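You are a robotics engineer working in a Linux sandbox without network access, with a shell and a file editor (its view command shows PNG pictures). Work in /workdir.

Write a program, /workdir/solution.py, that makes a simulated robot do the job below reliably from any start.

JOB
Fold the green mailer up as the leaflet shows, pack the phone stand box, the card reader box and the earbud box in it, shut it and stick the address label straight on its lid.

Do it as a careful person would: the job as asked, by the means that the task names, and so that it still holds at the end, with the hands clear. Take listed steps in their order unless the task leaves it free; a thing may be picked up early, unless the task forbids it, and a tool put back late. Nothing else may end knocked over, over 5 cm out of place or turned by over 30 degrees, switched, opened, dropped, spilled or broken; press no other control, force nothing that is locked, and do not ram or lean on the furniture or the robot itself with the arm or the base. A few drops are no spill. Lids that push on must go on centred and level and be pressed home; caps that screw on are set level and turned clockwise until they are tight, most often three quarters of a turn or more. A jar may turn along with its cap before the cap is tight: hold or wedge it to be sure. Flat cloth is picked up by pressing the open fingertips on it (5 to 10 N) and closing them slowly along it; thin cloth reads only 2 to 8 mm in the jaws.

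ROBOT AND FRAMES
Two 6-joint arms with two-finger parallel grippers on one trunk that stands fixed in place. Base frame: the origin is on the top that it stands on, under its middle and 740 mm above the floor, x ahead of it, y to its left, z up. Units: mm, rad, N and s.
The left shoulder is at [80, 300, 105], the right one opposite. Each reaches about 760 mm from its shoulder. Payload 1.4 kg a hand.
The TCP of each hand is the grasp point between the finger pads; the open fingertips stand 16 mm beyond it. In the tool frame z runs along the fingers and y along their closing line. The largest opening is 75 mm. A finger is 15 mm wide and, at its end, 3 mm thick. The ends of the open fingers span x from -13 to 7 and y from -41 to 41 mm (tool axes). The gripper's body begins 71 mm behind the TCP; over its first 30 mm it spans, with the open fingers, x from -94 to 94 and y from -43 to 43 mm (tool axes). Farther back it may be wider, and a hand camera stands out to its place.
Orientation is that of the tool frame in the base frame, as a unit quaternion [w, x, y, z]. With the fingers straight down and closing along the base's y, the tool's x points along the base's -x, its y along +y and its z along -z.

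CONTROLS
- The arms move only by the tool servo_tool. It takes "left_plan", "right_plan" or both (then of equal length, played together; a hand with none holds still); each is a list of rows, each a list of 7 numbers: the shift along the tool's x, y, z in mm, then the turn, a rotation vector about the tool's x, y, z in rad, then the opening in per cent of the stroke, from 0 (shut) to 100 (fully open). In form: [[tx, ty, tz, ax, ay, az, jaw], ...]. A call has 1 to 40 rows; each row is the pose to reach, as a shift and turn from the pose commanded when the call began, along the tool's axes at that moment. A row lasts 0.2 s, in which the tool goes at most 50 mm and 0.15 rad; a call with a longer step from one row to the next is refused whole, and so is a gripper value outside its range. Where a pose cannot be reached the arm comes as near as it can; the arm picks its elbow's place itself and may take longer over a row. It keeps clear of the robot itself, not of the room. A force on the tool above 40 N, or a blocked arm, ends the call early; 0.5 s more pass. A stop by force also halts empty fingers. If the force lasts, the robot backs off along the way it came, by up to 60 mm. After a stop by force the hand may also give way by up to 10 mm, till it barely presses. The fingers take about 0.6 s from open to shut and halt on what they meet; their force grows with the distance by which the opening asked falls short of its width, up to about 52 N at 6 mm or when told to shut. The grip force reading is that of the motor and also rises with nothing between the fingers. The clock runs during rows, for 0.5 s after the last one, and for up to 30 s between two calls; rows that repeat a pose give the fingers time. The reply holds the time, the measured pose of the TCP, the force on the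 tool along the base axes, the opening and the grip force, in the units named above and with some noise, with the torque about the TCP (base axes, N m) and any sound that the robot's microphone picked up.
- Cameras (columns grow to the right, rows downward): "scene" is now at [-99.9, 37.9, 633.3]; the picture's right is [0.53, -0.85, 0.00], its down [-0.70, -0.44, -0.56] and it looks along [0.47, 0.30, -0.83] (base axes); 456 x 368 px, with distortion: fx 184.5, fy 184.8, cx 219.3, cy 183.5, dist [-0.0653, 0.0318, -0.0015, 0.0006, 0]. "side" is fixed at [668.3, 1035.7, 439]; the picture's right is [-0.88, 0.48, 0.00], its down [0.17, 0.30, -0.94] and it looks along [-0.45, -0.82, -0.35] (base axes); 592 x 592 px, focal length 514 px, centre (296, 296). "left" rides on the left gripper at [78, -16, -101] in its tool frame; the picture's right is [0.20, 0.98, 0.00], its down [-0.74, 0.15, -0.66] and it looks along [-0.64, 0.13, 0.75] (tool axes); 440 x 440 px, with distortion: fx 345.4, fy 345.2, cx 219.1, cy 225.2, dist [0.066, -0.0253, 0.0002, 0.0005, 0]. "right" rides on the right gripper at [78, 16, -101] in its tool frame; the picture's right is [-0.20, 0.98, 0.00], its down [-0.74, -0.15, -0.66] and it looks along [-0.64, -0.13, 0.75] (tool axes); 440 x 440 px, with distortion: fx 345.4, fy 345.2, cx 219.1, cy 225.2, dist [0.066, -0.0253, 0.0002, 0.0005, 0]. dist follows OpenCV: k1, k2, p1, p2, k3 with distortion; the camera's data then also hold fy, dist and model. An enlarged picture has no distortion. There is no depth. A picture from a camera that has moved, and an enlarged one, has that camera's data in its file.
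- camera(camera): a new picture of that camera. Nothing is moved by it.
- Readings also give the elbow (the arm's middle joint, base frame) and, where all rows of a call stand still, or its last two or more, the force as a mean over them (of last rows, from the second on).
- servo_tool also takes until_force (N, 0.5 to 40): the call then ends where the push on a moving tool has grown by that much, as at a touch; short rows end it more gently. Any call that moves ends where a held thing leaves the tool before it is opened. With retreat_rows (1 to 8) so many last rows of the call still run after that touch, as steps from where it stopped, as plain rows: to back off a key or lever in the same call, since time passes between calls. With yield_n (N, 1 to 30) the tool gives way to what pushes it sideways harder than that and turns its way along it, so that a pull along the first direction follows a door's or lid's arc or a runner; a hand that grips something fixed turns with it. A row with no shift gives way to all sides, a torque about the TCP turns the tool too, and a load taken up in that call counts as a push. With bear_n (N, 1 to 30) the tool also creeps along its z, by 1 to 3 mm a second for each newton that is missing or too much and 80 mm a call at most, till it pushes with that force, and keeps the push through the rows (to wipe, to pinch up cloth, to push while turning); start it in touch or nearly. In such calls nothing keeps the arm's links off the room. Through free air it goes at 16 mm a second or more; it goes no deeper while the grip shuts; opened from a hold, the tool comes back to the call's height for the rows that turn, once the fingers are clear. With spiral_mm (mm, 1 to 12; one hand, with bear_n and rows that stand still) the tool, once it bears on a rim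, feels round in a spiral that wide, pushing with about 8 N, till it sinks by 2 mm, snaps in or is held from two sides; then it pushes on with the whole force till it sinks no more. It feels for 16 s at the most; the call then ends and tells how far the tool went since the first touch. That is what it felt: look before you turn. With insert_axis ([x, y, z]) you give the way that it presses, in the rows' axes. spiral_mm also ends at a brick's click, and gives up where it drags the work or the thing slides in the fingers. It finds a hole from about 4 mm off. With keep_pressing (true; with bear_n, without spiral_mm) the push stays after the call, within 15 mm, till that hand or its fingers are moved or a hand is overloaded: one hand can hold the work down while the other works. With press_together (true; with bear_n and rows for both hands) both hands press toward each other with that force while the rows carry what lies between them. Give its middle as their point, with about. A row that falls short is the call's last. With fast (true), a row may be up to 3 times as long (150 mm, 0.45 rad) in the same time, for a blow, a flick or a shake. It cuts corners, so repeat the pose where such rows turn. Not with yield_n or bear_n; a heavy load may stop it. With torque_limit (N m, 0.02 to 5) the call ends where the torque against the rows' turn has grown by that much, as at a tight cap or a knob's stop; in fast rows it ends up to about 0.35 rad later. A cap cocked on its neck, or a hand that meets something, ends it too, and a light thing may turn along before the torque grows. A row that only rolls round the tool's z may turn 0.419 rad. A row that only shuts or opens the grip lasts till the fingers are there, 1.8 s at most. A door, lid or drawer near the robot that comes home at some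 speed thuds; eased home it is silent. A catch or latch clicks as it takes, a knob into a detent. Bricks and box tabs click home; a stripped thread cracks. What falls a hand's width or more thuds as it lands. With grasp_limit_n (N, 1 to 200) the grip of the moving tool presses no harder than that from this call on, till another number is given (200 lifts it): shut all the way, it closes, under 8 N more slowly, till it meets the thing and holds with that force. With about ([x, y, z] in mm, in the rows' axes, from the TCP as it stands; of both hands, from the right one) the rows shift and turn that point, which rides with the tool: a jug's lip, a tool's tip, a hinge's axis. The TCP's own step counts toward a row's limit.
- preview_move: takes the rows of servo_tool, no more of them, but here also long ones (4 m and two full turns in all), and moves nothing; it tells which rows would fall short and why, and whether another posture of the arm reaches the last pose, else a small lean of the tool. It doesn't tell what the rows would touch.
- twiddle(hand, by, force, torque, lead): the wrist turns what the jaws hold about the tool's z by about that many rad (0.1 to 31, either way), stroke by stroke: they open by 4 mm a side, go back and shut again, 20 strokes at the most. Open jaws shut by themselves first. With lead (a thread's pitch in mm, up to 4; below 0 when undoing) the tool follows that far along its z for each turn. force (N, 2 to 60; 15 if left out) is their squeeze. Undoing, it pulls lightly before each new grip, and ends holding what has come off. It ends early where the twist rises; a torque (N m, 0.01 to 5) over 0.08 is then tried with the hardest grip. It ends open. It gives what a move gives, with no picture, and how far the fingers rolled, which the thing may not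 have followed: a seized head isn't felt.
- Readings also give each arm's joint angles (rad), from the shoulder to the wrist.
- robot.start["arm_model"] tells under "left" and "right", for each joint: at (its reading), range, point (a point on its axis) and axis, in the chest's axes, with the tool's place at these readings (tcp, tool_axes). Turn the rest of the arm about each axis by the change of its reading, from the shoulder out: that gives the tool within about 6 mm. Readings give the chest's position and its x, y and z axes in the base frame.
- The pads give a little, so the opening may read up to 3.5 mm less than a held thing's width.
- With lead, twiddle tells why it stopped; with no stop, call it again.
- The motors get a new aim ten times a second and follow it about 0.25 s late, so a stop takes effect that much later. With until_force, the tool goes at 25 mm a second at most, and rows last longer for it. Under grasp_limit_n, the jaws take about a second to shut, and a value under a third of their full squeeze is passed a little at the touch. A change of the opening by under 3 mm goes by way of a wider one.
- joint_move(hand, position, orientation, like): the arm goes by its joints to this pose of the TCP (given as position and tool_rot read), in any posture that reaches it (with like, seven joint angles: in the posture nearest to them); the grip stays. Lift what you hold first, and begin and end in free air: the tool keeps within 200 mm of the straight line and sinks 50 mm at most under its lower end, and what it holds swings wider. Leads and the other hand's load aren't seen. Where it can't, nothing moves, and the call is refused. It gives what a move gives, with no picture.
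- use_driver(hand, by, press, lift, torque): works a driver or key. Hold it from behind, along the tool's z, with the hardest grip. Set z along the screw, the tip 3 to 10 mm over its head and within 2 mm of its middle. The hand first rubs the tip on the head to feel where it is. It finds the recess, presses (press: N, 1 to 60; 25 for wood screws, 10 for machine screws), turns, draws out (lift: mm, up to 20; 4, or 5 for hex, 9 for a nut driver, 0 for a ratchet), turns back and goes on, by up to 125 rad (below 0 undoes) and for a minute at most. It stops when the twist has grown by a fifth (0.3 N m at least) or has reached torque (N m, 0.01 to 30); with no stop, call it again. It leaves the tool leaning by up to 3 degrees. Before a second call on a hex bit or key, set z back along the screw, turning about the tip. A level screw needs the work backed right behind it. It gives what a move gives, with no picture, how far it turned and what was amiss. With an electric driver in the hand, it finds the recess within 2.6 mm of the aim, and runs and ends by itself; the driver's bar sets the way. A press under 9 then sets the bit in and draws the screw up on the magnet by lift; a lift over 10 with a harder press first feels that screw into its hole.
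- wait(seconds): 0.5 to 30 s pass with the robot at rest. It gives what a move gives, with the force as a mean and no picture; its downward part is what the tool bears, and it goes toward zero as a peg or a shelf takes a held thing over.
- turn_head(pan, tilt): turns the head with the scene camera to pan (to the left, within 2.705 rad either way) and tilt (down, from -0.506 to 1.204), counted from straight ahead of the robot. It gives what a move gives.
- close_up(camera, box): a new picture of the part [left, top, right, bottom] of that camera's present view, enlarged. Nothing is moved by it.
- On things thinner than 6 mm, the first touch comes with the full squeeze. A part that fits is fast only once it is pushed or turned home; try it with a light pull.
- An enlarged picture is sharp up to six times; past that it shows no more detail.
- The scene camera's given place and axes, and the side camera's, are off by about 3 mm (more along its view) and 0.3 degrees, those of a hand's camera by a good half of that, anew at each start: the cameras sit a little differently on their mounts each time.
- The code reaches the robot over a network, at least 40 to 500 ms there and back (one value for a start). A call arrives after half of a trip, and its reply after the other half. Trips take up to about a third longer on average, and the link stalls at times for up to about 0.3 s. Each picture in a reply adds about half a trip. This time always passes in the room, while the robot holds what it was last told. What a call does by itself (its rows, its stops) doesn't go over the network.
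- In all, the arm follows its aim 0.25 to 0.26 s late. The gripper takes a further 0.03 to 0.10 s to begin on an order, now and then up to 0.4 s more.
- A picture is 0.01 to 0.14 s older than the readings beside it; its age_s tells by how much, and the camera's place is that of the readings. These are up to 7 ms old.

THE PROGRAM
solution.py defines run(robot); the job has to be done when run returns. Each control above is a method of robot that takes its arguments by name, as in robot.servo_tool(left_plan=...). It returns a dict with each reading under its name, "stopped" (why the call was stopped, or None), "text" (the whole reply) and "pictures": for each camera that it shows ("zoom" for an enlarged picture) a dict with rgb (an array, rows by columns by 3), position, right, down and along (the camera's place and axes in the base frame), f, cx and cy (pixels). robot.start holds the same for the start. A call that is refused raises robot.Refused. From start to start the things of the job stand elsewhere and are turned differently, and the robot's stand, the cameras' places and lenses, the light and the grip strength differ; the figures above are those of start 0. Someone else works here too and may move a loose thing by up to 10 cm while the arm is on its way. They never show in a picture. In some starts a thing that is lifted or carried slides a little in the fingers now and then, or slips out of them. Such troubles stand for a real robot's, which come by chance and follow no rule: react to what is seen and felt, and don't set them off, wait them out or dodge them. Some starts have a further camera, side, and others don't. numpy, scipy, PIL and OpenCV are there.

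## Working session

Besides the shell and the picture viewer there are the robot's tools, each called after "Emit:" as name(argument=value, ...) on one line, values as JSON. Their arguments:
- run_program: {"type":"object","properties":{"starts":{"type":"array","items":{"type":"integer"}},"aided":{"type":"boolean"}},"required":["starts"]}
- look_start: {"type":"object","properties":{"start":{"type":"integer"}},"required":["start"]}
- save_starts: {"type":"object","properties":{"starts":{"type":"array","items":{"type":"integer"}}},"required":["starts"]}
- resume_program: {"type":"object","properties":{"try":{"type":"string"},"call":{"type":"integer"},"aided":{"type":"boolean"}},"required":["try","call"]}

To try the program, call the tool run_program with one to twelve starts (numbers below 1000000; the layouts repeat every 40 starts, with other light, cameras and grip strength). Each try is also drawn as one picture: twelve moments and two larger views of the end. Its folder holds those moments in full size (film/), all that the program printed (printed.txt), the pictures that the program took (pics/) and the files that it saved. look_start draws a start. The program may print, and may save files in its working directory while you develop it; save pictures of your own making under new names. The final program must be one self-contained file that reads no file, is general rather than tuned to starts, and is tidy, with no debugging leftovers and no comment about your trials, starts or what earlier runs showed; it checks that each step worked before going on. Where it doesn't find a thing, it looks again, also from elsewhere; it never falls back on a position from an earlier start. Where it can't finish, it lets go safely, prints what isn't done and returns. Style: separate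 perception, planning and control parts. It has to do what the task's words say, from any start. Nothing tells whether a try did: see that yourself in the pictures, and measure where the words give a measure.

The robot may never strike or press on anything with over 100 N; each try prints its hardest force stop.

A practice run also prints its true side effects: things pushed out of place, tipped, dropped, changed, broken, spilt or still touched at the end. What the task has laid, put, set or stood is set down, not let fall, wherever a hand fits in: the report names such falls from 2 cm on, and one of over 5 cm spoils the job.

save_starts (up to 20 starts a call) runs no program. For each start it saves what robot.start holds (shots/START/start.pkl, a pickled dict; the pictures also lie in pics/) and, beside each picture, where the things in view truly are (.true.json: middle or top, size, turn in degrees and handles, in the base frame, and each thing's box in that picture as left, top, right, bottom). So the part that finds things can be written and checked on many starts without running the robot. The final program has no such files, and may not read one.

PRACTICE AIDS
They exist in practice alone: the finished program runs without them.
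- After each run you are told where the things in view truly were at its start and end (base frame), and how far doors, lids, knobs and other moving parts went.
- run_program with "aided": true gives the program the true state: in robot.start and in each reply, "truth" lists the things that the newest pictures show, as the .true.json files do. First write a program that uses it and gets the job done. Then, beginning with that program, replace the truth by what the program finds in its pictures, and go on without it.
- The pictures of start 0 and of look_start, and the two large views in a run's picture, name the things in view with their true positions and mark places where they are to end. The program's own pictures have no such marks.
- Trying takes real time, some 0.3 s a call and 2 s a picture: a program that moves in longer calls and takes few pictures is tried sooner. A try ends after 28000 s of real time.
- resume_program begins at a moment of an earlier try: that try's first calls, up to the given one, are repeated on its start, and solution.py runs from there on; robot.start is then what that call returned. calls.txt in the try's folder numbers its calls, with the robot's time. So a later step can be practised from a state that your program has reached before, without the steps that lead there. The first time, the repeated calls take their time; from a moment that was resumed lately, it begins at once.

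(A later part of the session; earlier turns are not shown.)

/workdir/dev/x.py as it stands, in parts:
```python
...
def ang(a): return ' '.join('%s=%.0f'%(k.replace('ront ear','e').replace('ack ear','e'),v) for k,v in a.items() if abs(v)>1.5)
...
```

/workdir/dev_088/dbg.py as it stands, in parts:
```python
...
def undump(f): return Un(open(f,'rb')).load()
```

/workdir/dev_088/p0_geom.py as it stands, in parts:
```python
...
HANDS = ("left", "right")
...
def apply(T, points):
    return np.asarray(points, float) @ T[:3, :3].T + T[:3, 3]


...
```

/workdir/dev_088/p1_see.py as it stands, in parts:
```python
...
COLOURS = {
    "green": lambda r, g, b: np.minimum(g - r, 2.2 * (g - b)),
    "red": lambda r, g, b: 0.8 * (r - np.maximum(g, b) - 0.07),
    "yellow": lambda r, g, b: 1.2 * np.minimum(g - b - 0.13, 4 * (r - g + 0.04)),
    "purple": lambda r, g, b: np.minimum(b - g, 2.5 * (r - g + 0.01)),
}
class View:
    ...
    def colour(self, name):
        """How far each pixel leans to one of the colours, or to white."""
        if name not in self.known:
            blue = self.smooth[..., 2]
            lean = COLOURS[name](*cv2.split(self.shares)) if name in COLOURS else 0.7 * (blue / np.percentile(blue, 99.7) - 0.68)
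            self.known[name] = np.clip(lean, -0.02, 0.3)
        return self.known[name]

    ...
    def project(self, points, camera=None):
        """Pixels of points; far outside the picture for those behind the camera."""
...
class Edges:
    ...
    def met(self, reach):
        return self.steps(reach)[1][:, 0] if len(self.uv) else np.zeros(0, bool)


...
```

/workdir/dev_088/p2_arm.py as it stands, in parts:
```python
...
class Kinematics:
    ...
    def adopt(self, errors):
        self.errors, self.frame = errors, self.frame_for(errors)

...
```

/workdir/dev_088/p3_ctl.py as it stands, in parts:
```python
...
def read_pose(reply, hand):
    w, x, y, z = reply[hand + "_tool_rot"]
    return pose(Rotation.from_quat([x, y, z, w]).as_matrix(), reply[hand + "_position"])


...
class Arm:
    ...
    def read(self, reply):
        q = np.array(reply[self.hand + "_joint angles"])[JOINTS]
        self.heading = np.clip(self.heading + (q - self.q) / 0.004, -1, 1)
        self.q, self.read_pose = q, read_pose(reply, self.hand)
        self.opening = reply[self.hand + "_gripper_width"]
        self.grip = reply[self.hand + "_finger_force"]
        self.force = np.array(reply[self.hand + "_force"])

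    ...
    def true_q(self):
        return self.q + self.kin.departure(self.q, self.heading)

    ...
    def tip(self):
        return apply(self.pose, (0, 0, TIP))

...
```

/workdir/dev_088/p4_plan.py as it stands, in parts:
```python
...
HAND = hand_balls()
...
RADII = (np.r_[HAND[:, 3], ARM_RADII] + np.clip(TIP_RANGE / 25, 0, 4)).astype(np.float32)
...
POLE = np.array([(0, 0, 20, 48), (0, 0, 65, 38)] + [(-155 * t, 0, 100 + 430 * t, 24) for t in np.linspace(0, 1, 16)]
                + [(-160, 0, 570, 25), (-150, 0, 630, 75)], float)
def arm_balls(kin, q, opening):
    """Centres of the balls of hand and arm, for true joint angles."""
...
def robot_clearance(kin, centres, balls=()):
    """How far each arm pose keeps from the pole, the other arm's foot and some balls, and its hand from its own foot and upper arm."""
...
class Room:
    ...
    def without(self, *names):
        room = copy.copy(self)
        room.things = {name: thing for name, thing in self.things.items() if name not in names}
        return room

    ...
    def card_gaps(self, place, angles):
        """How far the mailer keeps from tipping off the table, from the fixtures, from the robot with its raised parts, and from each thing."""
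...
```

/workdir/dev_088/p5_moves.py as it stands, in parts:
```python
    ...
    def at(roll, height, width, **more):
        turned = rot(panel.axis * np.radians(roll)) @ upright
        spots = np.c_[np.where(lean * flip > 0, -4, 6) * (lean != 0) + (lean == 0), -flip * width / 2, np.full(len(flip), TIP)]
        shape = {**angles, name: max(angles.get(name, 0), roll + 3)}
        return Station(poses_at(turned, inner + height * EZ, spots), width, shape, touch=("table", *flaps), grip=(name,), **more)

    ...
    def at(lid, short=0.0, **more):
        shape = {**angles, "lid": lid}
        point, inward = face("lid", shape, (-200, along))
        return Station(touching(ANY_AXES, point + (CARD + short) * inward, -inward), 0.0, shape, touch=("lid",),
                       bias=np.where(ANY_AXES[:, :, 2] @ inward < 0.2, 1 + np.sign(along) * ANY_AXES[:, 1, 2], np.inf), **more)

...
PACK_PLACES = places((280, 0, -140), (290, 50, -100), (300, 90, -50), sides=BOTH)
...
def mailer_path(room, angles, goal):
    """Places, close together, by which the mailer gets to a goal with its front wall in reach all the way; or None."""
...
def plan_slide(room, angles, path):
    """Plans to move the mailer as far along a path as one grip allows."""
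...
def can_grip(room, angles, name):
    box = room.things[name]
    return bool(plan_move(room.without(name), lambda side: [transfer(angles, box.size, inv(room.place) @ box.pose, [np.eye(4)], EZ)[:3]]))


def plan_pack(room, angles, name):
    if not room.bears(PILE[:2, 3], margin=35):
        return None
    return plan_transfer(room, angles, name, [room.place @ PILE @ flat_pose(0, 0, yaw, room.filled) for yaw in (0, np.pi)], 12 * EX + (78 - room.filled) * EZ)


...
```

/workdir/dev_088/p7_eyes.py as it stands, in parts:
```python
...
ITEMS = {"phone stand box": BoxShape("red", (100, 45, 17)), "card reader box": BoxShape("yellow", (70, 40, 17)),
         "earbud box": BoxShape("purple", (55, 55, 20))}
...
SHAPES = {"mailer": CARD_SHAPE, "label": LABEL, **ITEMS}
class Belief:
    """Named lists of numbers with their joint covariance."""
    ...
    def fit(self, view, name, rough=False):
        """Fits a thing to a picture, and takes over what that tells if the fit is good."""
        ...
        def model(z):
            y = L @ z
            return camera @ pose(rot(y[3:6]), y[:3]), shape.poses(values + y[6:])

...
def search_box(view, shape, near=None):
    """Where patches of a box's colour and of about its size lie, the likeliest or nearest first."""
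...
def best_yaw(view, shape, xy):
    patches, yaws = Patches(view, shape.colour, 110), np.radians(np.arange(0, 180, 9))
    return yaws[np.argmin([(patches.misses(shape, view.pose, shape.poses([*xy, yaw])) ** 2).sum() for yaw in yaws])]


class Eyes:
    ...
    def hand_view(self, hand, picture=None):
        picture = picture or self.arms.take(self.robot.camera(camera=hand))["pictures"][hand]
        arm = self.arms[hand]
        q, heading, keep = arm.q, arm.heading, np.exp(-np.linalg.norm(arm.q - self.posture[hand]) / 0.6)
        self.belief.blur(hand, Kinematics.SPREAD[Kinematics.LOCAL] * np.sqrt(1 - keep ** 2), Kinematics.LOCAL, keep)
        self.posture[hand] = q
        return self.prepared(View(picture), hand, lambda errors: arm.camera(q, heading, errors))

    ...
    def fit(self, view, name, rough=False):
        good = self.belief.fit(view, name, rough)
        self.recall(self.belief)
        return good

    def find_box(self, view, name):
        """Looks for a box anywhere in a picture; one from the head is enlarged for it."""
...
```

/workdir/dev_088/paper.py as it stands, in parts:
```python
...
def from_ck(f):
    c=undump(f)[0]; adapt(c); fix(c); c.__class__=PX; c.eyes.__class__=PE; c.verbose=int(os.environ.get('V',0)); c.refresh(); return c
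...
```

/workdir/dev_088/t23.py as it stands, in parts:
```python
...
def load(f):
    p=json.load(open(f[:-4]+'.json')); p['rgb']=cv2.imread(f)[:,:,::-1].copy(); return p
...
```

```bash
cd /workdir/dev; cat > t95.py <<'E'
from paper import *
import glob
c=from_ck(glob.glob('/workdir/runs/088_start108/ck_turn_wing_wing-*')[0]); r=c.room; n='phone stand box'
print(ang(c.angles)); print({k:np.round(v.middle) for k,v in {**r.things,**r.fixtures}.items()}); print(np.round(r.table).reshape(-1,2).tolist())
print(can_grip(r,c.angles,n),plan_pack(r,c.angles,n),np.round(r.card_gaps(r.place,c.angles)))
for P in PACK_PLACES:
    p=plan_pack(r.at(P),c.angles,n); path=mailer_path(r.without(*ITEMS),c.angles,P)
    print(np.round(P[:2,3]),np.round(r.card_gaps(P,c.angles)),p and p.cost,path and len(path),path and plan_slide(r,c.angles,path),getattr(r,'stuck',None))
for s in (109,95,97):
  for f in sorted(glob.glob('/workdir/runs/088_start%d/bad_*'%s),key=lambda f:int(f.split('_')[-1][:-4])):
    k=int(f.split('_')[-1][:-4])
    if not {109:252,95:238,97:289}[s]<k<{109:262,95:260,97:305}[s]: continue
    c=from_ck(f)
    for h in HANDS:
        a=c.arms[h]; C=arm_balls(a.kin,a.true_q[None],a.opening)[0]; D=np.linalg.norm(C[:,None]-POLE[:,:3],axis=2)-POLE[:,3]-RADII[:,None]; i,j=np.unravel_index(D.argmin(),D.shape)
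        kin=copy.copy(a.kin); kin.adopt(0*kin.errors); C0=arm_balls(kin,a.q[None],a.opening)
        print(s,k,h,np.round(np.degrees(a.q)),'%.0f read %.0f pole %.0f'%(robot_clearance(a.kin,C[None])[0],robot_clearance(kin,C0)[0],D.min()),i-len(HAND),j,np.round(C[i]))
E
sh /tmp/py t95.py; grep -n "^80[5-8]\|^82[2-4]" ../runs/088_start98/calls.txt | cut -c1-100; ls ../runs/088_start98/pics | grep "_left.png" | tail -12 | tr '\n' ' '
```

```text
front=93 back=84 tuck=4 fe+=90 be+=90 outer+=89 top+=88 inner+=92 wing+=98 fe-=90 be-=90 outer-=88 top-=88 inner-=92 wing-=101
{'phone stand box': array([ 376., -378.,    8.]), 'card reader box': array([345., 524.,   8.]), 'earbud box': array([ 70., 699.,  10.]), 'feeder': array([168., 552.,  38.]), 'label': array([205., 552.,  75.]), 'back wall': array([-1298.,   276.,     0.]), 'end wall': array([   88., -1450.,     0.]), 'other end wall': array([  88., 2002.,    0.]), 'leaflet': array([-150.,  348.,   90.])}
[[464.0, 920.0], [376.0, 992.0], [-80.0, 992.0], [-256.0, 928.0], [-272.0, 920.0], [-280.0, 912.0], [-288.0, 880.0], [-288.0, -432.0], [-224.0, -440.0], [360.0, -440.0], [448.0, -432.0], [456.0, -304.0], [464.0, 424.0]]
True None [138.  25.  25.  25.  25.  25.  25.  25.]
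[280.   0.] [124.  25.  25.  25.  25.  25.  25.  25.] None 12 <lib2.Plan object at 0x7fe20ed3f390> 10
[280.   0.] [124.  25.  25.  25.  25.  25.  25.  25.] None 12 <lib2.Plan object at 0x7fe20ed3f390> 10
[290.  50.] [127.  25.  25.  25.  25.  25.  25.  25.] None 9 <lib2.Plan object at 0x7fe20e8dc050> 10
[290. -50.] [125.  25.  25.  25.  25.  25.  25.  25.] None 9 <lib2.Plan object at 0x7fe20e8dc050> 11
[300.  90.] [133.  25.  25.  25.  25.  25.  25.  25.] None 7 <lib2.Plan object at 0x7fe20e9fb020> 11
[300. -90.] [131.  25.  25.  25.  25.  25.  25.  25.] None 7 <lib2.Plan object at 0x7fe20e9fb020> 11
109 255 left [-46.   5.  75.  31.  91.   1.] 231 read 242 pole 246 18 0 [ 86. 316. 104.]
109 255 right [ 96.  36.  99.  48. 164.  25.] 11 read 4 pole 20 -2 1 [ 43.  77. 104.]
109 258 left [-46.   5.  75.  31.  91.   1.] 231 read 242 pole 246 18 0 [ 86. 316. 104.]
109 258 right [ 96.  36.  99.  48. 164.  25.] 10 read 4 pole 20 -2 1 [ 43.  77. 104.]
109 261 left [-46.   5.  75.  31.  91.   1.] 231 read 242 pole 246 18 0 [ 86. 316. 104.]
109 261 right [ 96.  36.  99.  48. 164.  25.] 10 read 4 pole 21 -2 1 [ 43.  78. 104.]
95 242 left [15. 32. 92. 45. 52. -5.] 155 read 164 pole 231 18 0 [ 89. 300. 102.]
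95 242 right [ 93.  27. 122. -21. 160. -33.] 16 read 3 pole 16 8 3 [ 63.  16. 154.]
97 292 left [ 99.   1. 167. -63. 137. -58.] 13 read 0 pole 13 -16 1 [68. -7. 69.]
97 292 right [  6. -13. 148.  11.  65.  44.] 81 read 87 pole 210 0 1 [ 207. -169.  110.]
805:805 1696.0 s close_up
806:806 1705.8 s servo_tool
807:807 1712.0 s servo_tool
808:808 1712.3 s camera
822:822 1730.7 s servo_tool
823:823 1732.4 s servo_tool
824:824 1732.7 s camera
816_left.png 825_left.png 848_left.png 857_left.png 861_left.png 877_left.png 896_left.png 907_left.png 911_left.png 927_left.png 962_left.png 980_left.png 
```

```bash
cd /workdir/dev; cat > t96.py <<'E'
from paper import *
import glob
c=from_ck(glob.glob('/workdir/runs/088_start108/ck_turn_wing_wing-*')[0]); r=c.room; n='phone stand box'
for ch in ({},{'front':89.5},{'back':85,'lid':-1.4},{'wing+':92,'wing-':95},{'tuck':0},{'front':89.5,'back':85,'lid':-1.4,'tuck':0},{'lid':-8}):
    A={**c.angles,**ch}; o=[]
    for P in PACK_PLACES:
        p=plan_pack(r.at(P),A,n); o.append(round(p.cost,1) if p else -r.stuck)
    print(ch,o)
ims=[cv2.imread('/workdir/runs/088_start98/pics/%d_left.png'%k) for k in (861,877,927)]
cv2.imwrite('/workdir/m.png',np.hstack(ims))
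E
sh /tmp/py t96.py; cd ..; awk '/DONE pack_earbud/{f=1} f' runs/088_start100/log.txt | cut -c1-190 | sed 's/top[+-]=[0-9]* //g; s/inner[+-]=[0-9]* *//g;  s/outer[+-]=[0-9]* *//g; s/[fb]e[+-]=[0-9]* *//g' | head -14
```

```text
{} [-6, -6, -6, -6, -6, -6]
{'front': 89.5} [-6, np.float64(0.5), -6, np.float64(0.5), np.float64(0.6), np.float64(0.6)]
{'back': 85, 'lid': -1.4} [-6, -6, -6, -6, -6, -6]
{'wing+': 92, 'wing-': 95} [-6, -6, -6, -6, -6, -6]
{'tuck': 0} [-6, -6, -6, -6, -6, -6]
{'front': 89.5, 'back': 85, 'lid': -1.4, 'tuck': 0} [-6, np.float64(0.5), -6, np.float64(0.5), np.float64(0.6), np.float64(0.6)]
{'lid': -8} [-6, -6, -6, -6, -6, -6]
DONE pack_earbud call 883 t=2015 cpu=82 [333.  -8.] -158 front=85 back=88 lid=-5 tuck=8 wing+=104 wing-=10
PLAN left 0.7 b90 d-0 -> b90 d-0 hold [ 8. -1.]b-131 d64
   see140 right False 84/84 err [ 4 -1] 0.8 t0 1.1s ~6(99)
   see141 scene True 104/168 err [ 4 -1] 0.7 t0 0.4s ~6(99)
  feel 0.1
  down [10 -1 57] e [ 2  0 -2] f0 l0.0 w0.2 g41 [2 1 6] M[ 3 -2] y-1 t0 front=88 
   see142 left False 0/10 err [ 4 -1] 0.7 t0 0.1s ~6(99)
   see143 scene True 98/171 err [ 4 -1] 0.6 t0 0.4s ~6(99)
  astride [-87 -67 228] e [-9  2 11] f0 l0.0 w44.0 g0 [ 3 -3 -2] M[ 4 -2] y-1 t0 front=88 top-=92
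  grip [-85 -66 231] e [-7  3 14] f0 l0.0 w2.0 g54 [ 5 -5  0] M[ 4 -2] y-1 t0 front=88 back=85 top-=92
  bend [-53 -63 182] e [-4  6 -1] f0 l0.0 w2.2 g54 [4 1 1] M[ 1 -1] y-2 t0 front=88 back=85 tuck=105 top-=92
  bend [-59 -65 215] e [-2  4  8] f0 l0.0 w2.0 g54 [ 4  1 -1] M[ 0 -2] y-1 t0 front=88 back=85 tuck=56 top-=92
   see144 left True 25/29 err [ 1 -2] -0.5 t0 0.4s ~6(99)
   see145 scene True 129/145 err [ 4 -1] -0.4 t0 0.4s ~6(99)
```

View /workdir/m.png

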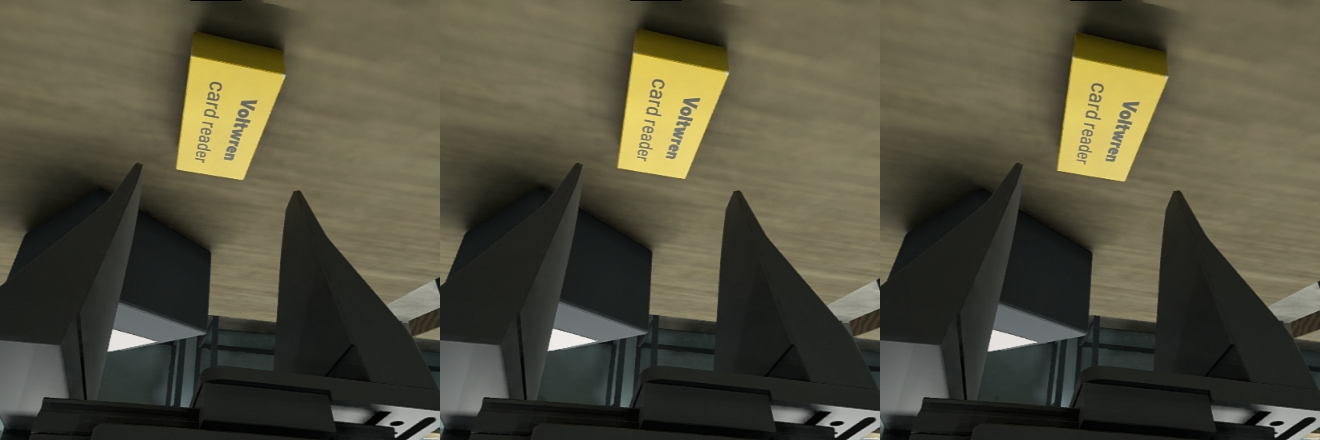

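```bash
cd /workdir/dev; sed -n '1,262p;298,318p;341,349p' p7_eyes.py
```

```text
# ----------------------------------------------------------------------------
# Perception, part 2: what is believed about the things, the arms and the cameras
# ----------------------------------------------------------------------------

ITEMS = {"phone stand box": BoxShape("red", (100, 45, 17)), "card reader box": BoxShape("yellow", (70, 40, 17)),
         "earbud box": BoxShape("purple", (55, 55, 20))}
FEEDER, LEAFLET = (120, 118, 75), (420, 195, 270)
LABEL = BoxShape("white", (100, 92, 0.2), FEEDER[2])
LABEL_AHEAD = 37.0  # how far the label's middle lies from the feeder's, along the label's y
SHAPES = {"mailer": CARD_SHAPE, "label": LABEL, **ITEMS}


class Belief:
    """Named lists of numbers with their joint covariance."""

    def __init__(self):
        self.slot, self.mean, self.doubt = {}, np.zeros(0), np.zeros((0, 0))
        self.sought, self.met = np.zeros(0, int), np.zeros(0, bool)  # in the last fit: whose edge each point was, and if it was found

    def __contains__(self, name):
        return name in self.slot

    def __getitem__(self, name):
        return self.mean[self.slot[name]]

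    def spread(self, name):
        return np.sqrt(np.diag(self.doubt)[self.slot[name]])

    def put(self, name, values, spread, part=slice(None)):
        """Sets values afresh, forgetting what was known of them."""
        if name not in self.slot:
            self.slot[name] = len(self.mean) + np.arange(len(values))
            self.mean, self.doubt = np.pad(self.mean, (0, len(values))), np.pad(self.doubt, (0, len(values)))
        at = self.slot[name][part]
        self.mean[at], self.doubt[at], self.doubt[:, at] = values, 0, 0
        self.doubt[at, at] = np.square(spread)

    def forget(self, name):
        del self.slot[name]

    def blur(self, name, spread, part=slice(None), keep=1.0):
        """Adds doubt to some values, after shrinking them to a share."""
        at = self.slot[name][part]
        self.mean[at] *= keep
        self.doubt[at] *= keep
        self.doubt[:, at] *= keep
        self.doubt[at, at] += np.square(spread)

    def sensitivity(self, source, eye):
        """How a camera shifts and turns, in its own axes, with all the values; eye(errors) gives its pose."""
        errors, H = self[source], np.zeros((6, len(self.mean)))
        back = inv(eye(errors))
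        for at, step in zip(self.slot[source], np.eye(len(errors)) * 1e-5):
            D = back @ eye(errors + step)
            H[:, at] = np.r_[D[:3, 3], D[2, 1], D[0, 2], D[1, 0]] / 1e-5
        return H

    def fit(self, view, name, rough=False):
        """Fits a thing to a picture, and takes over what that tells if the fit is good."""
        shape, camera, values = SHAPES[name], view.eye(self[view.source]), self[name]
        H = np.vstack([self.sensitivity(view.source, view.eye), np.eye(len(self.mean))[self.slot[name]]])
        L = np.linalg.cholesky(H @ self.doubt @ H.T + 1e-10 * np.eye(len(H)))

        def model(z):
            y = L @ z
            return camera @ pose(rot(y[3:6]), y[:3]), shape.poses(values + y[6:])

        z = fit_outline(view, shape, model, np.zeros(len(H)), 9) if rough else np.zeros(len(H))
        if shape is CARD_SHAPE:
            z, doubt, parts, met = best_fit(view, shape, model, fit_edges(view, shape, model, z, (12, 7, 4))[0] if rough else z)
        else:
            z, doubt, parts, met = fit_edges(view, shape, model, z, (7, 4, 2.5, 2))
        good = met.sum() >= max(15, 0.5 * len(met)) and np.abs(z).max() < 5
        if good:
            gain = self.doubt @ np.linalg.solve(L, H).T
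            self.mean = self.mean + gain @ z
            self.doubt = self.doubt + gain @ (doubt - np.eye(len(z))) @ gain.T
            view.pose = view.eye(self[view.source])
        self.sought, self.met = parts, met
        return good


def top_view(view, image, height, low, high, cell):
    """An image of a view as seen from above on a level plane, rows along x, and where the view shows that plane."""
    x, y = np.meshgrid(np.arange(low[0], high[0], cell), np.arange(low[1], high[1], cell), indexing="ij")
    uv = view.project(np.stack([x, y, 0 * x + height], -1))
    return view.sample(image, uv), view.clear(uv)


def search_mailer(view, cell=5.0, radius=66):
    """Where the flat blank best covers the green in a picture, and what share of it is seen there."""
    low = np.array([-500.0, -1000.0])
    green, clear = top_view(view, view.colour("green"), CARD, low, (1000, 1000), cell)
    votes, best = (np.where(green > 0.04, 1, -1) * clear).astype(np.float32), (0, None)
    for yaw in np.radians(np.arange(0, 360, 5)):
        stamp = np.zeros((2 * radius + 1,) * 2, np.float32)
        for panel in PANELS.values():
            cv2.fillPoly(stamp, [np.round((panel.outline @ rot(EZ * yaw)[:2, :2].T)[:, ::-1] / cell + radius).astype(np.int32)], 1)
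        _, score, _, at = cv2.minMaxLoc(cv2.matchTemplate(votes, stamp, cv2.TM_CCORR) / stamp.sum())
        if score > best[0]:
            best = score, [*(low + (np.array(at[::-1]) + radius) * cell), wrap(yaw)]
    return best[1], best[0]


def search_box(view, shape, near=None):
    """Where patches of a box's colour and of about its size lie, the likeliest or nearest first."""
    mask = ((view.colour(shape.colour) > 0.06) & (view.blocked == 0)).astype(np.uint8)
    count, _, stats, middles = cv2.connectedComponentsWithStats(cv2.morphologyEx(mask, cv2.MORPH_CLOSE, np.ones((3, 3))))
    found, half = [], shape.size[2] / 2
    for area, middle in zip(stats[1:, 4], view.ground(middles[1:], shape.foot + half) if count > 1 else ()):
        whole = cv2.contourArea(cv2.convexHull(view.project(middle + shape.corners - EZ * half).astype(np.float32)))
        if 0.3 < area / max(whole, 1) < 1.8 and np.linalg.norm(middle[:2]) < 1100:
            found.append((abs(np.log(area / whole)) if near is None else np.linalg.norm(middle[:2] - near[:2]), *middle[:2]))
    return [np.array(each[1:]) for each in sorted(found)]


def feeder_side(view, xy, yaw):
    """The label's yaw at which its feeder best covers the dark grey round it, and what share of the feeder is that grey."""
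    def patch(shape, T):
        mask = np.zeros_like(view.blocked)
        cv2.fillConvexPoly(mask, cv2.convexHull(view.project(apply(T, shape.corners)).astype(np.int32)), 1)
        return (mask > 0) & (view.blocked == 0)

    label = patch(LABEL, LABEL.poses([*xy, yaw])["box"])
    if not label.any():
        return yaw, 0.0
    dark = (view.light < 0.5 * np.percentile(view.light[label], 90)) & (view.shares[..., 2] > view.shares[..., 0] - 0.01) & (view.colour("green") < 0.04)
    yaws = yaw + np.arange(4) * np.pi / 2
    bodies = [patch(BoxShape(None, FEEDER), flat_pose(*xy, a) @ shift(-LABEL_AHEAD * EY)) & ~label for a in yaws]
    best = np.argmax([(2 * dark[body] - 1).sum() for body in bodies])
    return wrap(yaws[best]), dark[bodies[best]].sum() / max(bodies[best].sum(), 1)


def feeder_solids(place):
    return {"feeder": Box(place, FEEDER), "label": Box(place @ shift((0, LABEL_AHEAD, LABEL.foot - 2)), (*LABEL.size[:2], 4))}


class Ground:
    """A map of where bare table has been seen."""

    CELL, LOW, HIGH = 8.0, np.array([-600.0, -1000.0]), np.array([1000.0, 1000.0])

    def __init__(self, view, place):
        """Learns the table's colour from beside the blank."""
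        uv = view.project(apply(place, [(x, y, 0) for x in np.arange(-300, 100, 10) for y in np.arange(-260, 261, 10)]))[None]
        shares = view.sample(view.shares, uv)[view.clear(uv) & (view.sample(view.colour("green"), uv) < 0.03) & (view.sample(view.shares[..., 0] - view.shares[..., 2], uv) > 0.03)]
        self.tint = np.median(shares - shares[:, 1:2], 0)
        self.bare, self.white = np.zeros((2, *np.ceil((self.HIGH - self.LOW) / self.CELL).astype(int)), bool)
        self.front = place[:3, 0]

    def add(self, view):
        off = np.linalg.norm(view.shares - view.shares[..., 1:2] - self.tint, axis=2).astype(np.float32)
        off, clear = top_view(view, off, 0, self.LOW, self.HIGH, self.CELL)
        self.bare |= cv2.morphologyEx((clear & (off < 0.035)).astype(np.uint8), cv2.MORPH_OPEN, np.ones((3, 3))) > 0
        self.white |= clear & (top_view(view, view.colour("white"), 0, self.LOW, self.HIGH, self.CELL)[0] > 0.02)

    def cells(self, xy):
        return np.clip(np.round((np.asarray(xy)[..., :2] - self.LOW) / self.CELL).astype(int), 0, np.array(self.bare.shape) - 1)

    def outline(self):
        """The table's outline: the hull of the larger bare patches."""
        _, patches, stats, _ = cv2.connectedComponentsWithStats(self.bare.astype(np.uint8))
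        cells = np.argwhere(self.bare & (stats[patches, 4] > 80))
        return cv2.convexHull((self.LOW + cells * self.CELL).astype(np.float32))

    def fixtures(self):
        """The leaflet's stand, and the walls that may rise from the table's back and ends."""
        middle, size, angle = cv2.minAreaRect(self.outline())
        table, cells = flat_pose(*middle, np.radians(angle)), np.argwhere(self.white)
        on_table = (np.abs(apply(inv(table), np.c_[self.LOW + cells * self.CELL, np.zeros(len(cells))])[:, :2]) < np.array(size) / 2 - 25).all(1)
        white = np.zeros(self.white.shape, np.uint8)
        white[tuple(cells[on_table].T)] = 1
        white = cv2.morphologyEx(cv2.morphologyEx(white, cv2.MORPH_CLOSE, np.ones((7, 7))), cv2.MORPH_OPEN, np.ones((5, 5)))
        _, patches, stats, _ = cv2.connectedComponentsWithStats(white)
        sheet = self.LOW + np.argwhere(patches == 1 + np.argmax(np.r_[stats[1:, 4], 0])) * self.CELL
        sheet, seen = np.c_[sheet, np.zeros(len(sheet))], len(sheet) > 350
        ways = np.array([sign * table[:3, int(size[1] < size[0])] for sign in (1, -1)])
        front = ways[np.argmax(ways @ (table[:3, 3] - sheet.mean(0) if seen else self.front))]
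        along, found = np.cross(front, EZ), {}
        for name, out, reach in (("back wall", -front, min(size) / 2), ("end wall", along, max(size) / 2), ("other end wall", -along, max(size) / 2)):
            found[name] = Solid(pose(axes(out, x=EZ), table[:3, 3] + out * reach), rectangle(4000, 4000), 20, 2000)
        if seen:
            foot = np.percentile(sheet @ front, 99.5) + self.CELL
            ends = np.percentile(sheet[sheet @ front > foot - 70] @ along, (0, 100))
            spare = 10 + max(0, LEAFLET[0] - np.ptp(ends))
            found["leaflet"] = Solid(pose(np.column_stack([front, EZ, along]), foot * front),
                                     [(0, 0), (-0.7 * LEAFLET[1], LEAFLET[2]), (-LEAFLET[1], 0)], ends[0] - spare, ends[1] + spare)
        return found

    def room_at(self, xy):
        """How far bare table reaches all round some points."""
        distance = cv2.distanceTransform(self.bare.astype(np.uint8), cv2.DIST_L2, 3) * self.CELL
        return distance[tuple(np.moveaxis(self.cells(xy), -1, 0))]


def best_yaw(view, shape, xy):
    patches, yaws = Patches(view, shape.colour, 110), np.radians(np.arange(0, 180, 9))
    return yaws[np.argmin([(patches.misses(shape, view.pose, shape.poses([*xy, yaw])) ** 2).sum() for yaw in yaws])]


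class Eyes:
    """Takes pictures and keeps the belief up to date with them."""

    def __init__(self, arms):
        self.arms, self.robot, self.belief = arms, arms.robot, Belief()
        self.belief.put("scene", np.zeros(6), [2.5, 2.5, 5, .005, .005, .005])
        for hand in HANDS:
            self.belief.put(hand, arms[hand].kin.errors, Kinematics.SPREAD)
        self.posture = {hand: arms[hand].q for hand in HANDS}
        self.head = self.robot.start["pictures"]["scene"]

    def prepared(self, view, source, eye):
        """A view from the best-known place of its camera, with the robot blocked out."""
        view.source, view.eye, view.pose = source, eye, eye(self.belief[source])
        for hand in HANDS:
            arm, doubt = self.arms[hand], min(2.5 + 400 * self.belief.spread(hand)[:3].min(), 12)
            view.block_hand(arm.pose, arm.opening, 3.5 if hand == source else doubt)
            balls = np.c_[arm_balls(arm.kin, arm.true_q, arm.opening), RADII][RADII > 9]
            view.block_balls(np.vstack([balls[-9:] if hand == source else balls + [0, 0, 0, doubt / 2], [(*arm.kin.base[:2], z, 45) for z in (20, 60)]]))
        view.block_balls(POLE[:-2])
        return view

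    def scene_view(self, picture):
        view = View(picture)
        given = view.pose
        return self.prepared(view, "scene", lambda errors: given @ pose(rot(errors[3:]), errors[:3]))

    def hand_view(self, hand, picture=None):
        picture = picture or self.arms.take(self.robot.camera(camera=hand))["pictures"][hand]
        arm = self.arms[hand]
        q, heading, keep = arm.q, arm.heading, np.exp(-np.linalg.norm(arm.q - self.posture[hand]) / 0.6)
        self.belief.blur(hand, Kinematics.SPREAD[Kinematics.LOCAL] * np.sqrt(1 - keep ** 2), Kinematics.LOCAL, keep)
        self.posture[hand] = q
        return self.prepared(View(picture), hand, lambda errors: arm.camera(q, heading, errors))

    def turn_head(self, point):
        pan = np.clip(np.arctan2(point[1], point[0] + 160), -2.7, 2.7)
        self.arms.take(self.robot.turn_head(pan=float(pan), tilt=float(min(np.arctan2(630, np.hypot(point[0] + 100, point[1])), 1.2))))
        return self.whole_view()

    def whole_view(self):
        self.head = self.arms.take(self.robot.camera(camera="scene"))["pictures"]["scene"]
        return self.scene_view(self.head)

    def head_view(self, point, radius):
        """An enlarged picture of a ball, from the head."""
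        points = point + radius * np.vstack([np.eye(3), -np.eye(3)[:2]])
        head = View(self.head)
        if not head.shows(head.project(points), 0).all():
            head = self.turn_head(point)
        uv = np.clip(head.project(points), 0, head.size)
        half = min(max(np.ptp(uv, axis=0).max() / 2, 36), head.size.min() / 2)
        middle = np.clip((uv.min(0) + uv.max(0)) / 2, half, head.size - half)
        box = [int(v) for v in (*(middle - half), *(middle + half))]
        return self.scene_view(self.arms.take(self.robot.close_up(camera="scene", box=box))["pictures"]["zoom"])

    def fit(self, view, name, rough=False):
        good = self.belief.fit(view, name, rough)
        self.recall(self.belief)
        return good
    def track(self, view, worked=()):
        """Fits the mailer to a picture. Panels that are not where they were thought to be are sought all round their creases.

        So are those just worked on, if the picture does not show them. A mailer that fits nowhere near is sought farther off."""
        self.belief.blur("mailer", [0.5, 0.5, 0.003], slice(3))
        before = copy.deepcopy(self.belief)
        good = self.fit(view, "mailer")
        for part, name in enumerate(CARD_SHAPE.creases, 1):
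            met = self.belief.met[self.belief.sought == part]
            if (met.sum() < max(8, 0.75 * len(met)) if name in worked else good and len(met) >= 10 and met.mean() < 0.3):
                if self.seek_panel(view, name, before, good):
                    good = True
                elif good and met.sum() < 0.5 * len(met):
                    self.belief.put("mailer", before["mailer"][2 + part], before.spread("mailer")[2 + part], 2 + part)
        if not good and len(self.belief.met) >= 30:
            self.belief.blur("mailer", [40, 40, 0.15], slice(3))
            good = self.fit(view, "mailer", rough=True) and self.belief.met.sum() > max(50, 0.6 * len(self.belief.met))
            if not good:
                self.recall(before)
        return good

        better = self.fit(view, "mailer") and agreement(self.belief.met) > agreement(fitted.met) + 10
        met = self.belief.met[self.belief.sought == 1 + at]
        if better and met.sum() >= max(8, 0.6 * len(met)):
            before.put("mailer", self.belief["mailer"][3 + at], 5, 3 + at)
            return True
        self.recall(fitted)
        view.pose = view.eye(fitted[view.source])
        return False
```

```bash
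cd /workdir/dev; grep -n "^def search_box" -A32 p1_see.py; grep -n "def colour" -B1 -A16 p1_see.py; grep -n "^COLOURS" -A8 p1_see.py; grep -n "^def " lib2.py | cut -c1-150
```

```text
33-
34:    def colour(self, name):
35-        """How far each pixel leans to one of the colours, or to white."""
36-        if name not in self.known:
37-            blue = self.smooth[..., 2]
38-            lean = COLOURS[name](*cv2.split(self.shares)) if name in COLOURS else 0.7 * (blue / np.percentile(blue, 99.7) - 0.68)
39-            self.known[name] = np.clip(lean, -0.02, 0.3)
40-        return self.known[name]
41-
42-    def block(self, points, camera=None, margin=0):
43-        """Marks what lies behind the convex body with these corners as not to be trusted."""
44-        uv = self.project(points.reshape(-1, 3), camera)
45-        if (uv[:, 0] > -1e4).any():
46-            hull = cv2.convexHull(np.clip(uv[uv[:, 0] > -1e4], -3000, 3000).astype(np.int32))
47-            cv2.fillConvexPoly(self.blocked, hull, 1)
48-            cv2.polylines(self.blocked, [hull], True, 1, 1 + 2 * margin)
49-
50-    def block_balls(self, balls):
9:COLOURS = {
10-    "green": lambda r, g, b: np.minimum(g - r, 2.2 * (g - b)),
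11-    "red": lambda r, g, b: 0.8 * (r - np.maximum(g, b) - 0.07),
12-    "yellow": lambda r, g, b: 1.2 * np.minimum(g - b - 0.13, 4 * (r - g + 0.04)),
13-    "purple": lambda r, g, b: np.minimum(b - g, 2.5 * (r - g + 0.01)),
14-}
15-
16-
17-class View:
3:def things(s):
8:def mailer(T):
22:def room_of(s):
26:def why(r,hand,st,balls=()):
```

```bash
cd /workdir/dev; sed -n 17,33p p1_see.py; cat > t97.py <<'E'
from lib2 import *
import glob,json,re
def pic(f):
    d=json.load(open(f[:-3]+'json')); d['rgb']=cv2.imread(f)[:,:,::-1].copy(); return d
for s in (98,95,97,101,91):
    L=open(f'/workdir/runs/088_start{s}/log.txt').read()
    for n,k in re.findall(r'the ([a-z ]+) is not where it was\n  at call (\d+)',L)[:3]:
        c,_,tr=undump(f'/workdir/runs/088_start{s}/bad_{k}.pkl'); best=None
        for h in HANDS:
            if np.linalg.norm(c.arms[h].tip[:2]-np.array(tr[n]['centre'][:2]))>150 or c.arms[h].tip[2]>80: continue
            P=(c.arms[h].read_pose@c.arms[h].mount)[:3,3]
            for f in glob.glob(f'/workdir/runs/088_start{s}/pics/*_{h}.json'):
                e=np.linalg.norm(np.array(json.load(open(f))['position'])-P)
                if best is None or e<best[0]: best=e,h,f[:-4]+'png'
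        if not best: print(s,k,'none'); continue
        e,h,f=best; v=c.eyes.hand_view(h,pic(f)); sh=SHAPES[n]; b=c.eyes.belief[n]
        lean=COLOURS[sh.colour](*cv2.split(v.shares))
        ok=c.eyes.find_box(v,n)
        print(s,k,n[:5],'%.1f'%e,np.round(b[:2]),tr[n]['centre'][:2],np.round(np.percentile(lean,(50,70,80,90,98)),2),len(search_box(v,sh,b)),ok,c.eyes.belief.met.sum(),len(c.eyes.belief.met),np.round(c.eyes.belief[n][:2]))
E
sh /tmp/py t97.py; cd ..; awk '/DONE pack_earbud/{f=1} f' runs/088_start100/log.txt | cut -c1-170 | sed 's/top[+-]=[0-9]* //g; s/inner[+-]=[0-9]* //g;  s/outer[+-]=[0-9]* //g; s/[fb]e[+-]=[0-9]* //g' | sed -n '15,50p'
```

```text
class View:
    """A picture with its camera."""

    def __init__(self, picture):
        self.rgb = picture["rgb"]
        R = np.column_stack([picture[k] for k in ("right", "down", "along")])
        self.pose = pose(Rotation.from_matrix(R).as_matrix(), picture["position"])
        self.f = np.array([picture["f"], picture.get("fy", picture["f"])])
        self.centre = np.array([picture["cx"], picture["cy"]]) - 0.5
        self.dist = np.array(picture.get("dist", [0.0] * 5), float)
        self.size = np.array(self.rgb.shape[1::-1])
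        self.blocked = np.zeros(self.rgb.shape[:2], np.uint8)
        self.smooth = cv2.GaussianBlur(self.rgb.astype(np.float32), (0, 0), 0.8)
        self.light = self.smooth.sum(2) + 20
        self.shares = self.smooth / self.light[..., None]
        self.known = {}

98 107 phone 1.0 [ 226. -184.] [324.0, -200.0] [-0.04 -0.04 -0.04 -0.04  0.13] 0 False 249 266 [ 226. -184.]
98 808 card  0.3 [ 69. 570.] [69.0, 572.0] [-0.07 -0.06 -0.06 -0.05  0.08] 1 False 139 151 [ 69. 570.]
98 824 card  0.6 [ 69. 570.] [69.0, 572.0] [-0.07 -0.06 -0.06 -0.05  0.09] 1 False 71 82 [ 69. 570.]
95 99 earbu 1.4 [ 295. -227.] [285.0, -316.0] [-0.08 -0.05 -0.03 -0.03  0.1 ] 0 False 82 82 [ 295. -227.]
97 142 earbu 0.7 [359. -11.] [290.0, -38.0] [-0.07 -0.03 -0.02 -0.02  0.22] 0 False 79 82 [359. -11.]
101 812 phone 0.7 [300. 555.] [217.0, 527.0] [-0.06 -0.05 -0.05 -0.05  0.17] 0 False 171 194 [300. 555.]
91 240 card  0.8 [487. 518.] [490.0, 514.0] [-0.11 -0.1  -0.1  -0.09  0.12] 1 True 50 54 [488. 517.]
   see146 left True 50/81 err [ 4 -1] -0.5 t0 0.8s inner+=92~6(99)
MISS {'tuck': '54>0'}
DONE crease_tuck call 906 t=2078 cpu=86 [336.  -7.] -159 front=87 back=88 lid=-6 tuck=54 wing+=104 top-=
   label believed [ 109.  601. -128.] true (array([105., 597.,  75.]), 52.0, 0)
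   see147 left True 19/19 err [ 4 -1] -0.5 t0 0.1s
   see148 scene True 119/125 err [ 4 -1] -0.5 t0 0.1s
  astride [ 50 -19  41] e [-12   6  13] f0 l0.0 w30.0 g0 [1 0 3] M[ 3 -2] y0 t0 back=85 inner-=87
  grip [ 48 -17  39] e [-13   8  11] f0 l0.0 w2.4 g54 [ 2 -4  1] M[-11  -2] y0 t0 front=88 back=85 inner-=87
  slide [-35  29  40] e [-97  54  12] f0 l0.0 w2.4 g54 [-5  6  2] M[  5 -26] y-42 t1 front=88 back=85 inner-=87
   see149 left True 37/44 err [-1 11] -0.1 t0 0.1s front=82~3(90) lid=-6~3(0)
   see150 scene True 82/124 err [4 3] -0.0 t0 0.8s lid=-8~2(0)
   see151 right True 33/46 err [4 3] -0.1 t0 0.3s lid=-8~2(0)
   see152 scene True 98/134 err [4 2] -0.1 t0 0.1s lid=-7~2(0)
  astride [ 61 -53  29] e [-1 -3  1] f0 l0.0 w29.8 g0 [-1 -1  2] M[-3 -3] y0 t0 back=85 inner-=87
  grip [ 62 -49  29] e [1 1 1] f0 l0.0 w2.3 g55 [ 0 -2  3] M[-3 -3] y0 t0 back=85 inner-=88
  slide [ 54 -45  28] e [-8  5  0] f0 l0.0 w2.3 g54 [5 2 3] M[-11   1] y0 t0 back=85 inner-=88
   see153 right True 43/53 err [4 0] 0.4 t0 0.2s lid=-7~2(0)
   see154 scene True 101/127 err [4 1] 0.2 t0 0.1s lid=-7~2(0)
PLAN right 0.3 b69 d64 -> b99 d66 hold [-67.  -0.]b0 d40
   see155 left True 15/17 err [5 1] 0.1 t0 0.0s lid=-7~2(0) inner+=92~6(100)
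   see156 scene True 33/40 err [5 1] 0.1 t0 0.0s lid=-7~2(0) inner+=92~6(100)
  stop [-56   7  35] e [11  6  9] f0 l0.0 w0.0 g42 [-4  4  2] M[10 -4] y-2 t0 back=85 tuck=52 inner+=100
   see157 right False 33/40 err [-9  7] 2.1 t0 0.9s lid=-7~2(0) inner+=92~6(100)
   see158 scene False 33/40 err [-9  8] 2.1 t0 0.6s lid=-7~2(0) inner+=92~6(100)
shut_lid: the mailer is not seen as it should be
  at call 954
   see159 scene True 37/41 err [5 1] 0.3 t0 0.0s lid=-7~2(0) inner+=92~6(100)
shut_lid: left hand out of reach, approached as far as the arm can: row 23 (row 23: joint 4 at its end (1 is at the shoulder); short by 6.0 mm and 0.017 rad)
  at call 958
   see160 scene True 59/60 err [5 1] 0.2 t0 0.0s lid=-7~2(0)
   see161 scene True 129/142 err [4 0] 0.3 t0 0.1s lid=-7~2(0)
   REGAIN left [19.83  0.05]
   label believed [ 109.  601. -128.] true (array([105., 597.,  75.]), 52.0, 0)
   see162 right True 42/49 err [4 0] 0.3 t0 0.1s lid=-7~2(0)
   see163 scene True 116/137 err [5 0] 0.3 t0 0.1s lid=-6~2(0)
  astride [ 61 -52  29] e [-1 -2  1] f0 l0.0 w30.5 g0 [0 0 2] M[-5 -2] y-0 t0 back=85 wing+=103 inner-=88
```

```bash
cd /workdir/dev; grep -n "^class Patches" -A62 p1_see.py; cat > t98.py <<'E'
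from lib2 import *
import lib2,glob,json,re
def pic(f):
    d=json.load(open(f[:-3]+'json')); d['rgb']=cv2.imread(f)[:,:,::-1].copy(); return d
c,_,tr=undump('/workdir/runs/088_start98/bad_858.pkl'); n='card reader box'; sh=SHAPES[n]
P=(c.arms['left'].read_pose@c.arms['left'].mount)[:3,3]
f=min(glob.glob('/workdir/runs/088_start98/pics/*_left.json'),key=lambda f:np.linalg.norm(np.array(json.load(open(f))['position'])-P))
v=c.eyes.hand_view('left',pic(f[:-4]+'png')); xy=search_box(v,sh,c.eyes.belief[n]); print(xy,[np.degrees(best_yaw(v,sh,p)) for p in xy])
im=v.rgb[:,:,::-1].copy(); g=Belief.fit.__globals__; fe=g['fit_edges']
def fe2(view,shape,model,z,*a):
    r=fe(view,shape,model,z,*a); print(np.round(z,1),np.round(r[0],1),r[3].sum(),len(r[3]))
    for zz,col in ((0*z,(255,0,0)),(z,(0,255,0)),(r[0],(0,0,255))):
        cam,ps=model(zz); cv2.polylines(im,[cv2.convexHull(view.project(apply(ps['box'],shape.corners),cam).astype(np.int32))],True,col,1)
    return r
g['fit_edges']=fe2
print(c.eyes.find_box(v,n))
cv2.imwrite('/workdir/m.png',np.hstack([im,np.dstack([np.clip(v.colour('yellow')*1200,0,255)]*2+[v.blocked*120]).astype(np.uint8)]))
E
sh /tmp/py t98.py
```

```text
335:class Patches:
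336-    """A picture boiled down to cells that tell how much of a colour they hold."""
337-
338-    def __init__(self, view, colour, cells=56):
339-        self.shape = (cells, cells)
340-        uv = (np.stack(np.meshgrid(*[np.arange(cells)] * 2), -1) + 0.5) * view.size / cells - 0.5
341-        self.rays, self.cell = view.rays(uv).astype(np.float32), view.size[0] / cells / view.f[0]
342-        self.seen = cv2.resize(np.clip(view.colour(colour) / 0.04 - 0.75, 0, 1), self.shape, interpolation=cv2.INTER_AREA)
343-        self.clear = cv2.resize(view.blocked.astype(np.float32), self.shape, interpolation=cv2.INTER_AREA) < 0.1
344-
345-    def misses(self, shape, camera, poses, blur=0.0):
346-        miss = (shape.cover(poses, camera, self.rays, self.cell).reshape(self.shape) - self.seen) * self.clear
347-        return (cv2.GaussianBlur(miss, (0, 0), blur) if blur else miss).ravel()
348-
349-
350-def fit_outline(view, shape, model, z, free):
351-    """Brings the first few of the numbers z roughly into place, by the patch of colour that the shape makes."""
352-    patches = Patches(view, shape.colour)
353-    for blur in (6, 6, 6, 4, 4, 2.5, 2.5, 1.5, 1.5, 1):
354-        start = patches.misses(shape, *model(z), blur)
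355-        J = np.column_stack([(patches.misses(shape, *model(z + d), blur) - start) / 0.03 for d in np.eye(len(z))[:free] * 0.03])
356-        step = -np.linalg.solve(4 * J.T @ J + np.eye(free), 4 * J.T @ start + z[:free])
357-        z = z + np.r_[step / max(1, np.linalg.norm(step)), np.zeros(len(z) - free)]
358-    return z
[array([ 48.17, 575.07])] [np.float64(0.0)]
[-0.4  2.4 -0.4 -0.6 -0.1  0.  -1.2 -0.1  0.9] [-0.1  0.1 -0.  -0.  -0.  -0.  -0.1  0.4 -0. ] 0 60
False
```

View /workdir/m.png

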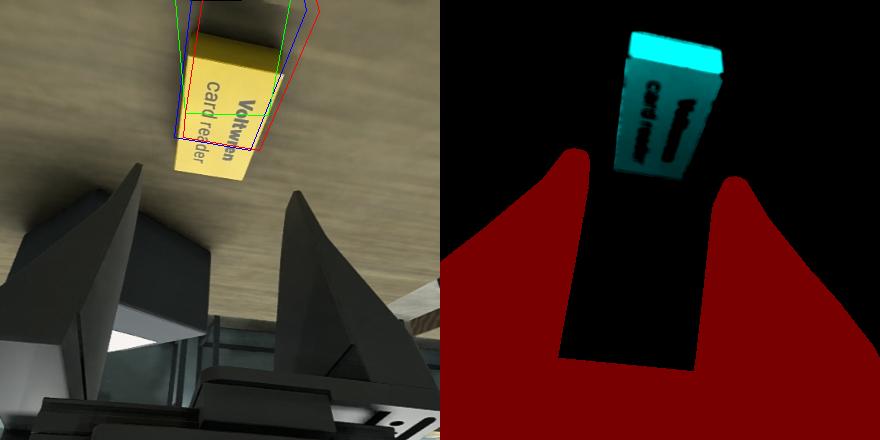

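```bash
cd /workdir; awk '/DONE stand_front/{f=1} f' runs/088_start85/log.txt | cut -c1-150 | sed 's/top[+-]=[0-9]* //g; s/inner[+-]=[0-9]* //g' | awk '/PLAN/{f=1} f' | head -26; for s in 98 100 101; do echo == $s; grep -m1 -B4 -A3 "STOP stopped in row.*force" runs/088_start$s/log.txt | cut -c1-130; done; grep -B5 -A1 "STOP stopped in row 10 (left" runs/088_start101/log.txt | cut -c1-130
```

```text
PLAN left 1.1 b90 d66 -> b90 d66 hold [ -89. -150.]b81 d28
   see34 left True 72/93 err [ 7 -2] -0.5 t0 0.1s
  astride [59 49 26] e [-3 -1 -2] f0 l0.0 w29.8 g0 [8 3 0] M[-7 -1] y1 t0 
  grip [63 52 28] e [2 2 0] f0 l0.0 w1.9 g53 [-4 -2  0] M[-4  1] y-0 t1 front=89
  feel -0.8
  down [ -89 -156   -2] e [-33  -7 -31] f0 l0.0 w0.0 g40 [ 1  3 11] M[-5  0] y-0 t1 front=89
  up [-91  59 129] e [-158    9  101] f0 l0.0 w2.5 g53 [3 0 5] M[-110    3] y16 t34 front=133 back=15 outer-=-8 top-=-3 inner-=15
  up [-91  59 132] e [-158    9  105] f0 l0.0 w2.4 g52 [2 0 3] M[-109    3] y16 t34 front=134 back=14 outer-=-7 top-=-3 inner-=15
  down [  9  50 113] e [-57   0  85] f0 l0.0 w2.4 g53 [-5 -3 -2] M[-36   4] y7 t20 front=107 inner-=23
  down [66 48 29] e [ 5 -2  1] f0 l0.0 w2.4 g53 [-7 -3  2] M[1 0] y-0 t2 front=92 back=3 outer-=2
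   see35 left True 53/98 err [8 0] -0.6 t2 1.4s back=46~10(2)
   see36 scene False 53/98 err [8 0] -0.6 t2 1.7s back=46~10(2)
MISS {'back': '46>2'}
lift_back: the back panel is not seen
  at call 292
   see37 scene True 99/187 err [9 0] 0.4 t2 2.4s back=56~2(2)
   see38 scene True 174/325 err [9 0] 0.3 t2 3.7s
DONE lift_back call 301 t=642 cpu=62 [477. 337.] -26 front=86 back=56 fe+=-3 inner-=24
PLAN left 2.6 b0 d25 -> b0 d25 hold [  11. -140.]b57 d40
   see39 right False 84/84 err [9 0] 0.3 t2 1.2s back=56~2(2)
   see40 scene False 84/84 err [9 0] 0.3 t2 1.2s back=56~2(2)
stand_back: the mailer is not seen as it should be
  at call 305
   see41 scene False 84/84 err [9 0] 0.3 t2 1.5s back=56~3(2)
   see42 scene True 171/299 err [9 0] 0.2 t2 2.6s
PLAN left 2.6 b0 d25 -> b0 d25 hold [  11. -140.]b57 d40
== 98
PLAN left 0.4 b0 d90 -> b0 d35 
   see1 left True 56/75 err [ 0 -1] 0.1 t0 0.5s
  near [ 94 -25  14] e [-1  1  0] f0 l0.0 w75.3 g0 [ 1 -1 -2] M[0 1] y-0 t0 
  feel 1.2
  STOP stopped in row 28 (left hand): the force on the tool passed its limit 
    stopped in row 28 (left hand): the force on the tool passed its limit at 40 N (the reading
  down [ 89 -25   5] e [-5  1  2] f0 l2.4 w45.6 g0 [0 0 5] M[-1  1] y-0 t0 
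   see2 left True 86/90 err [ 2 -1] -0.2 t0 0.1s
== 100
PLAN left 0.4 b0 d90 -> b0 d35 
   see1 left True 54/59 err [0 1] -0.3 t0 0.1s
  near [97 25 16] e [2 1 2] f0 l0.0 w74.9 g0 [-2  1 -1] M[-1 -1] y0 t0 
  feel -1.2
  STOP stopped in row 14 (left hand): the force on the tool passed its limit 
    stopped in row 14 (left hand): the force on the tool passed its limit at 40 N (the reading
  down [97 23  3] e [ 2 -1  0] f0 l2.2 w58.3 g2 [-1 -1  2] M[-4 -2] y0 t0 
   see2 left True 93/96 err [3 3] -0.3 t0 0.1s
== 101
  feel -1.7
  down [ 93 -50   2] e [-1  1 -1] f0 l2.9 w61.8 g6 [ 3 -1 18] M[-2  1] y0 t0 
  down [ 78 -52  27] e [-16  -1  24] f0 l54.4 w59.4 g9 [ 5 -2 11] M[-2  0] y0 t0 front=66
  down [ 88 -52   2] e [-6 -1 -1] f0 l2.3 w56.0 g6 [ 2 -1 16] M[-2  1] y0 t0 front=32
  STOP stopped in row 7 (left hand): the force on the tool passed its limit a
    stopped in row 7 (left hand): the force on the tool passed its limit at 40 N (the readings
  down [ 87 -52  11] e [-8 -1  8] f0 l19.2 w48.3 g5 [-4  1  1] M[-2  1] y0 t0 front=56
  STOP stopped in row 5 (left hand): the force on the tool passed its limit a
DONE shut_lid call 989 t=1982 cpu=102 [319.  19.] -19 front=91 back=91 lid=92 tuck=92 fe+=90 be+=90 outer+=90 top+=88 inner+=92 wi
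   label believed [ 139.  564. -117.] true (array([137., 562.,  75.]), 63.0, 0)
PLAN left 0.5 b157 d47 -> b-12 d35 hold [ -0. -16.]b98 d64
  take [-325  418   90] e [ 1 -1  0] f0 l0.0 w0.1 g54 [4 1 0] M[-3 -2] y0 t0 tuck=89 top+=81 wing+=100 top-=80 wing-=100
  peel [-316  416  119] e [ 11  -2 -12] f0 l0.0 w0.1 g54 [  1   6 -15] M[-3 -2] y0 t0 tuck=89 top+=81 wing+=100 top-=80 wing-=100
  STOP stopped in row 10 (left hand): the force on the tool passed its limit 
stick_label: stopped in row 10 (left hand): the force on the tool passed its limit at 53 N (the readings are from after the stop);
```

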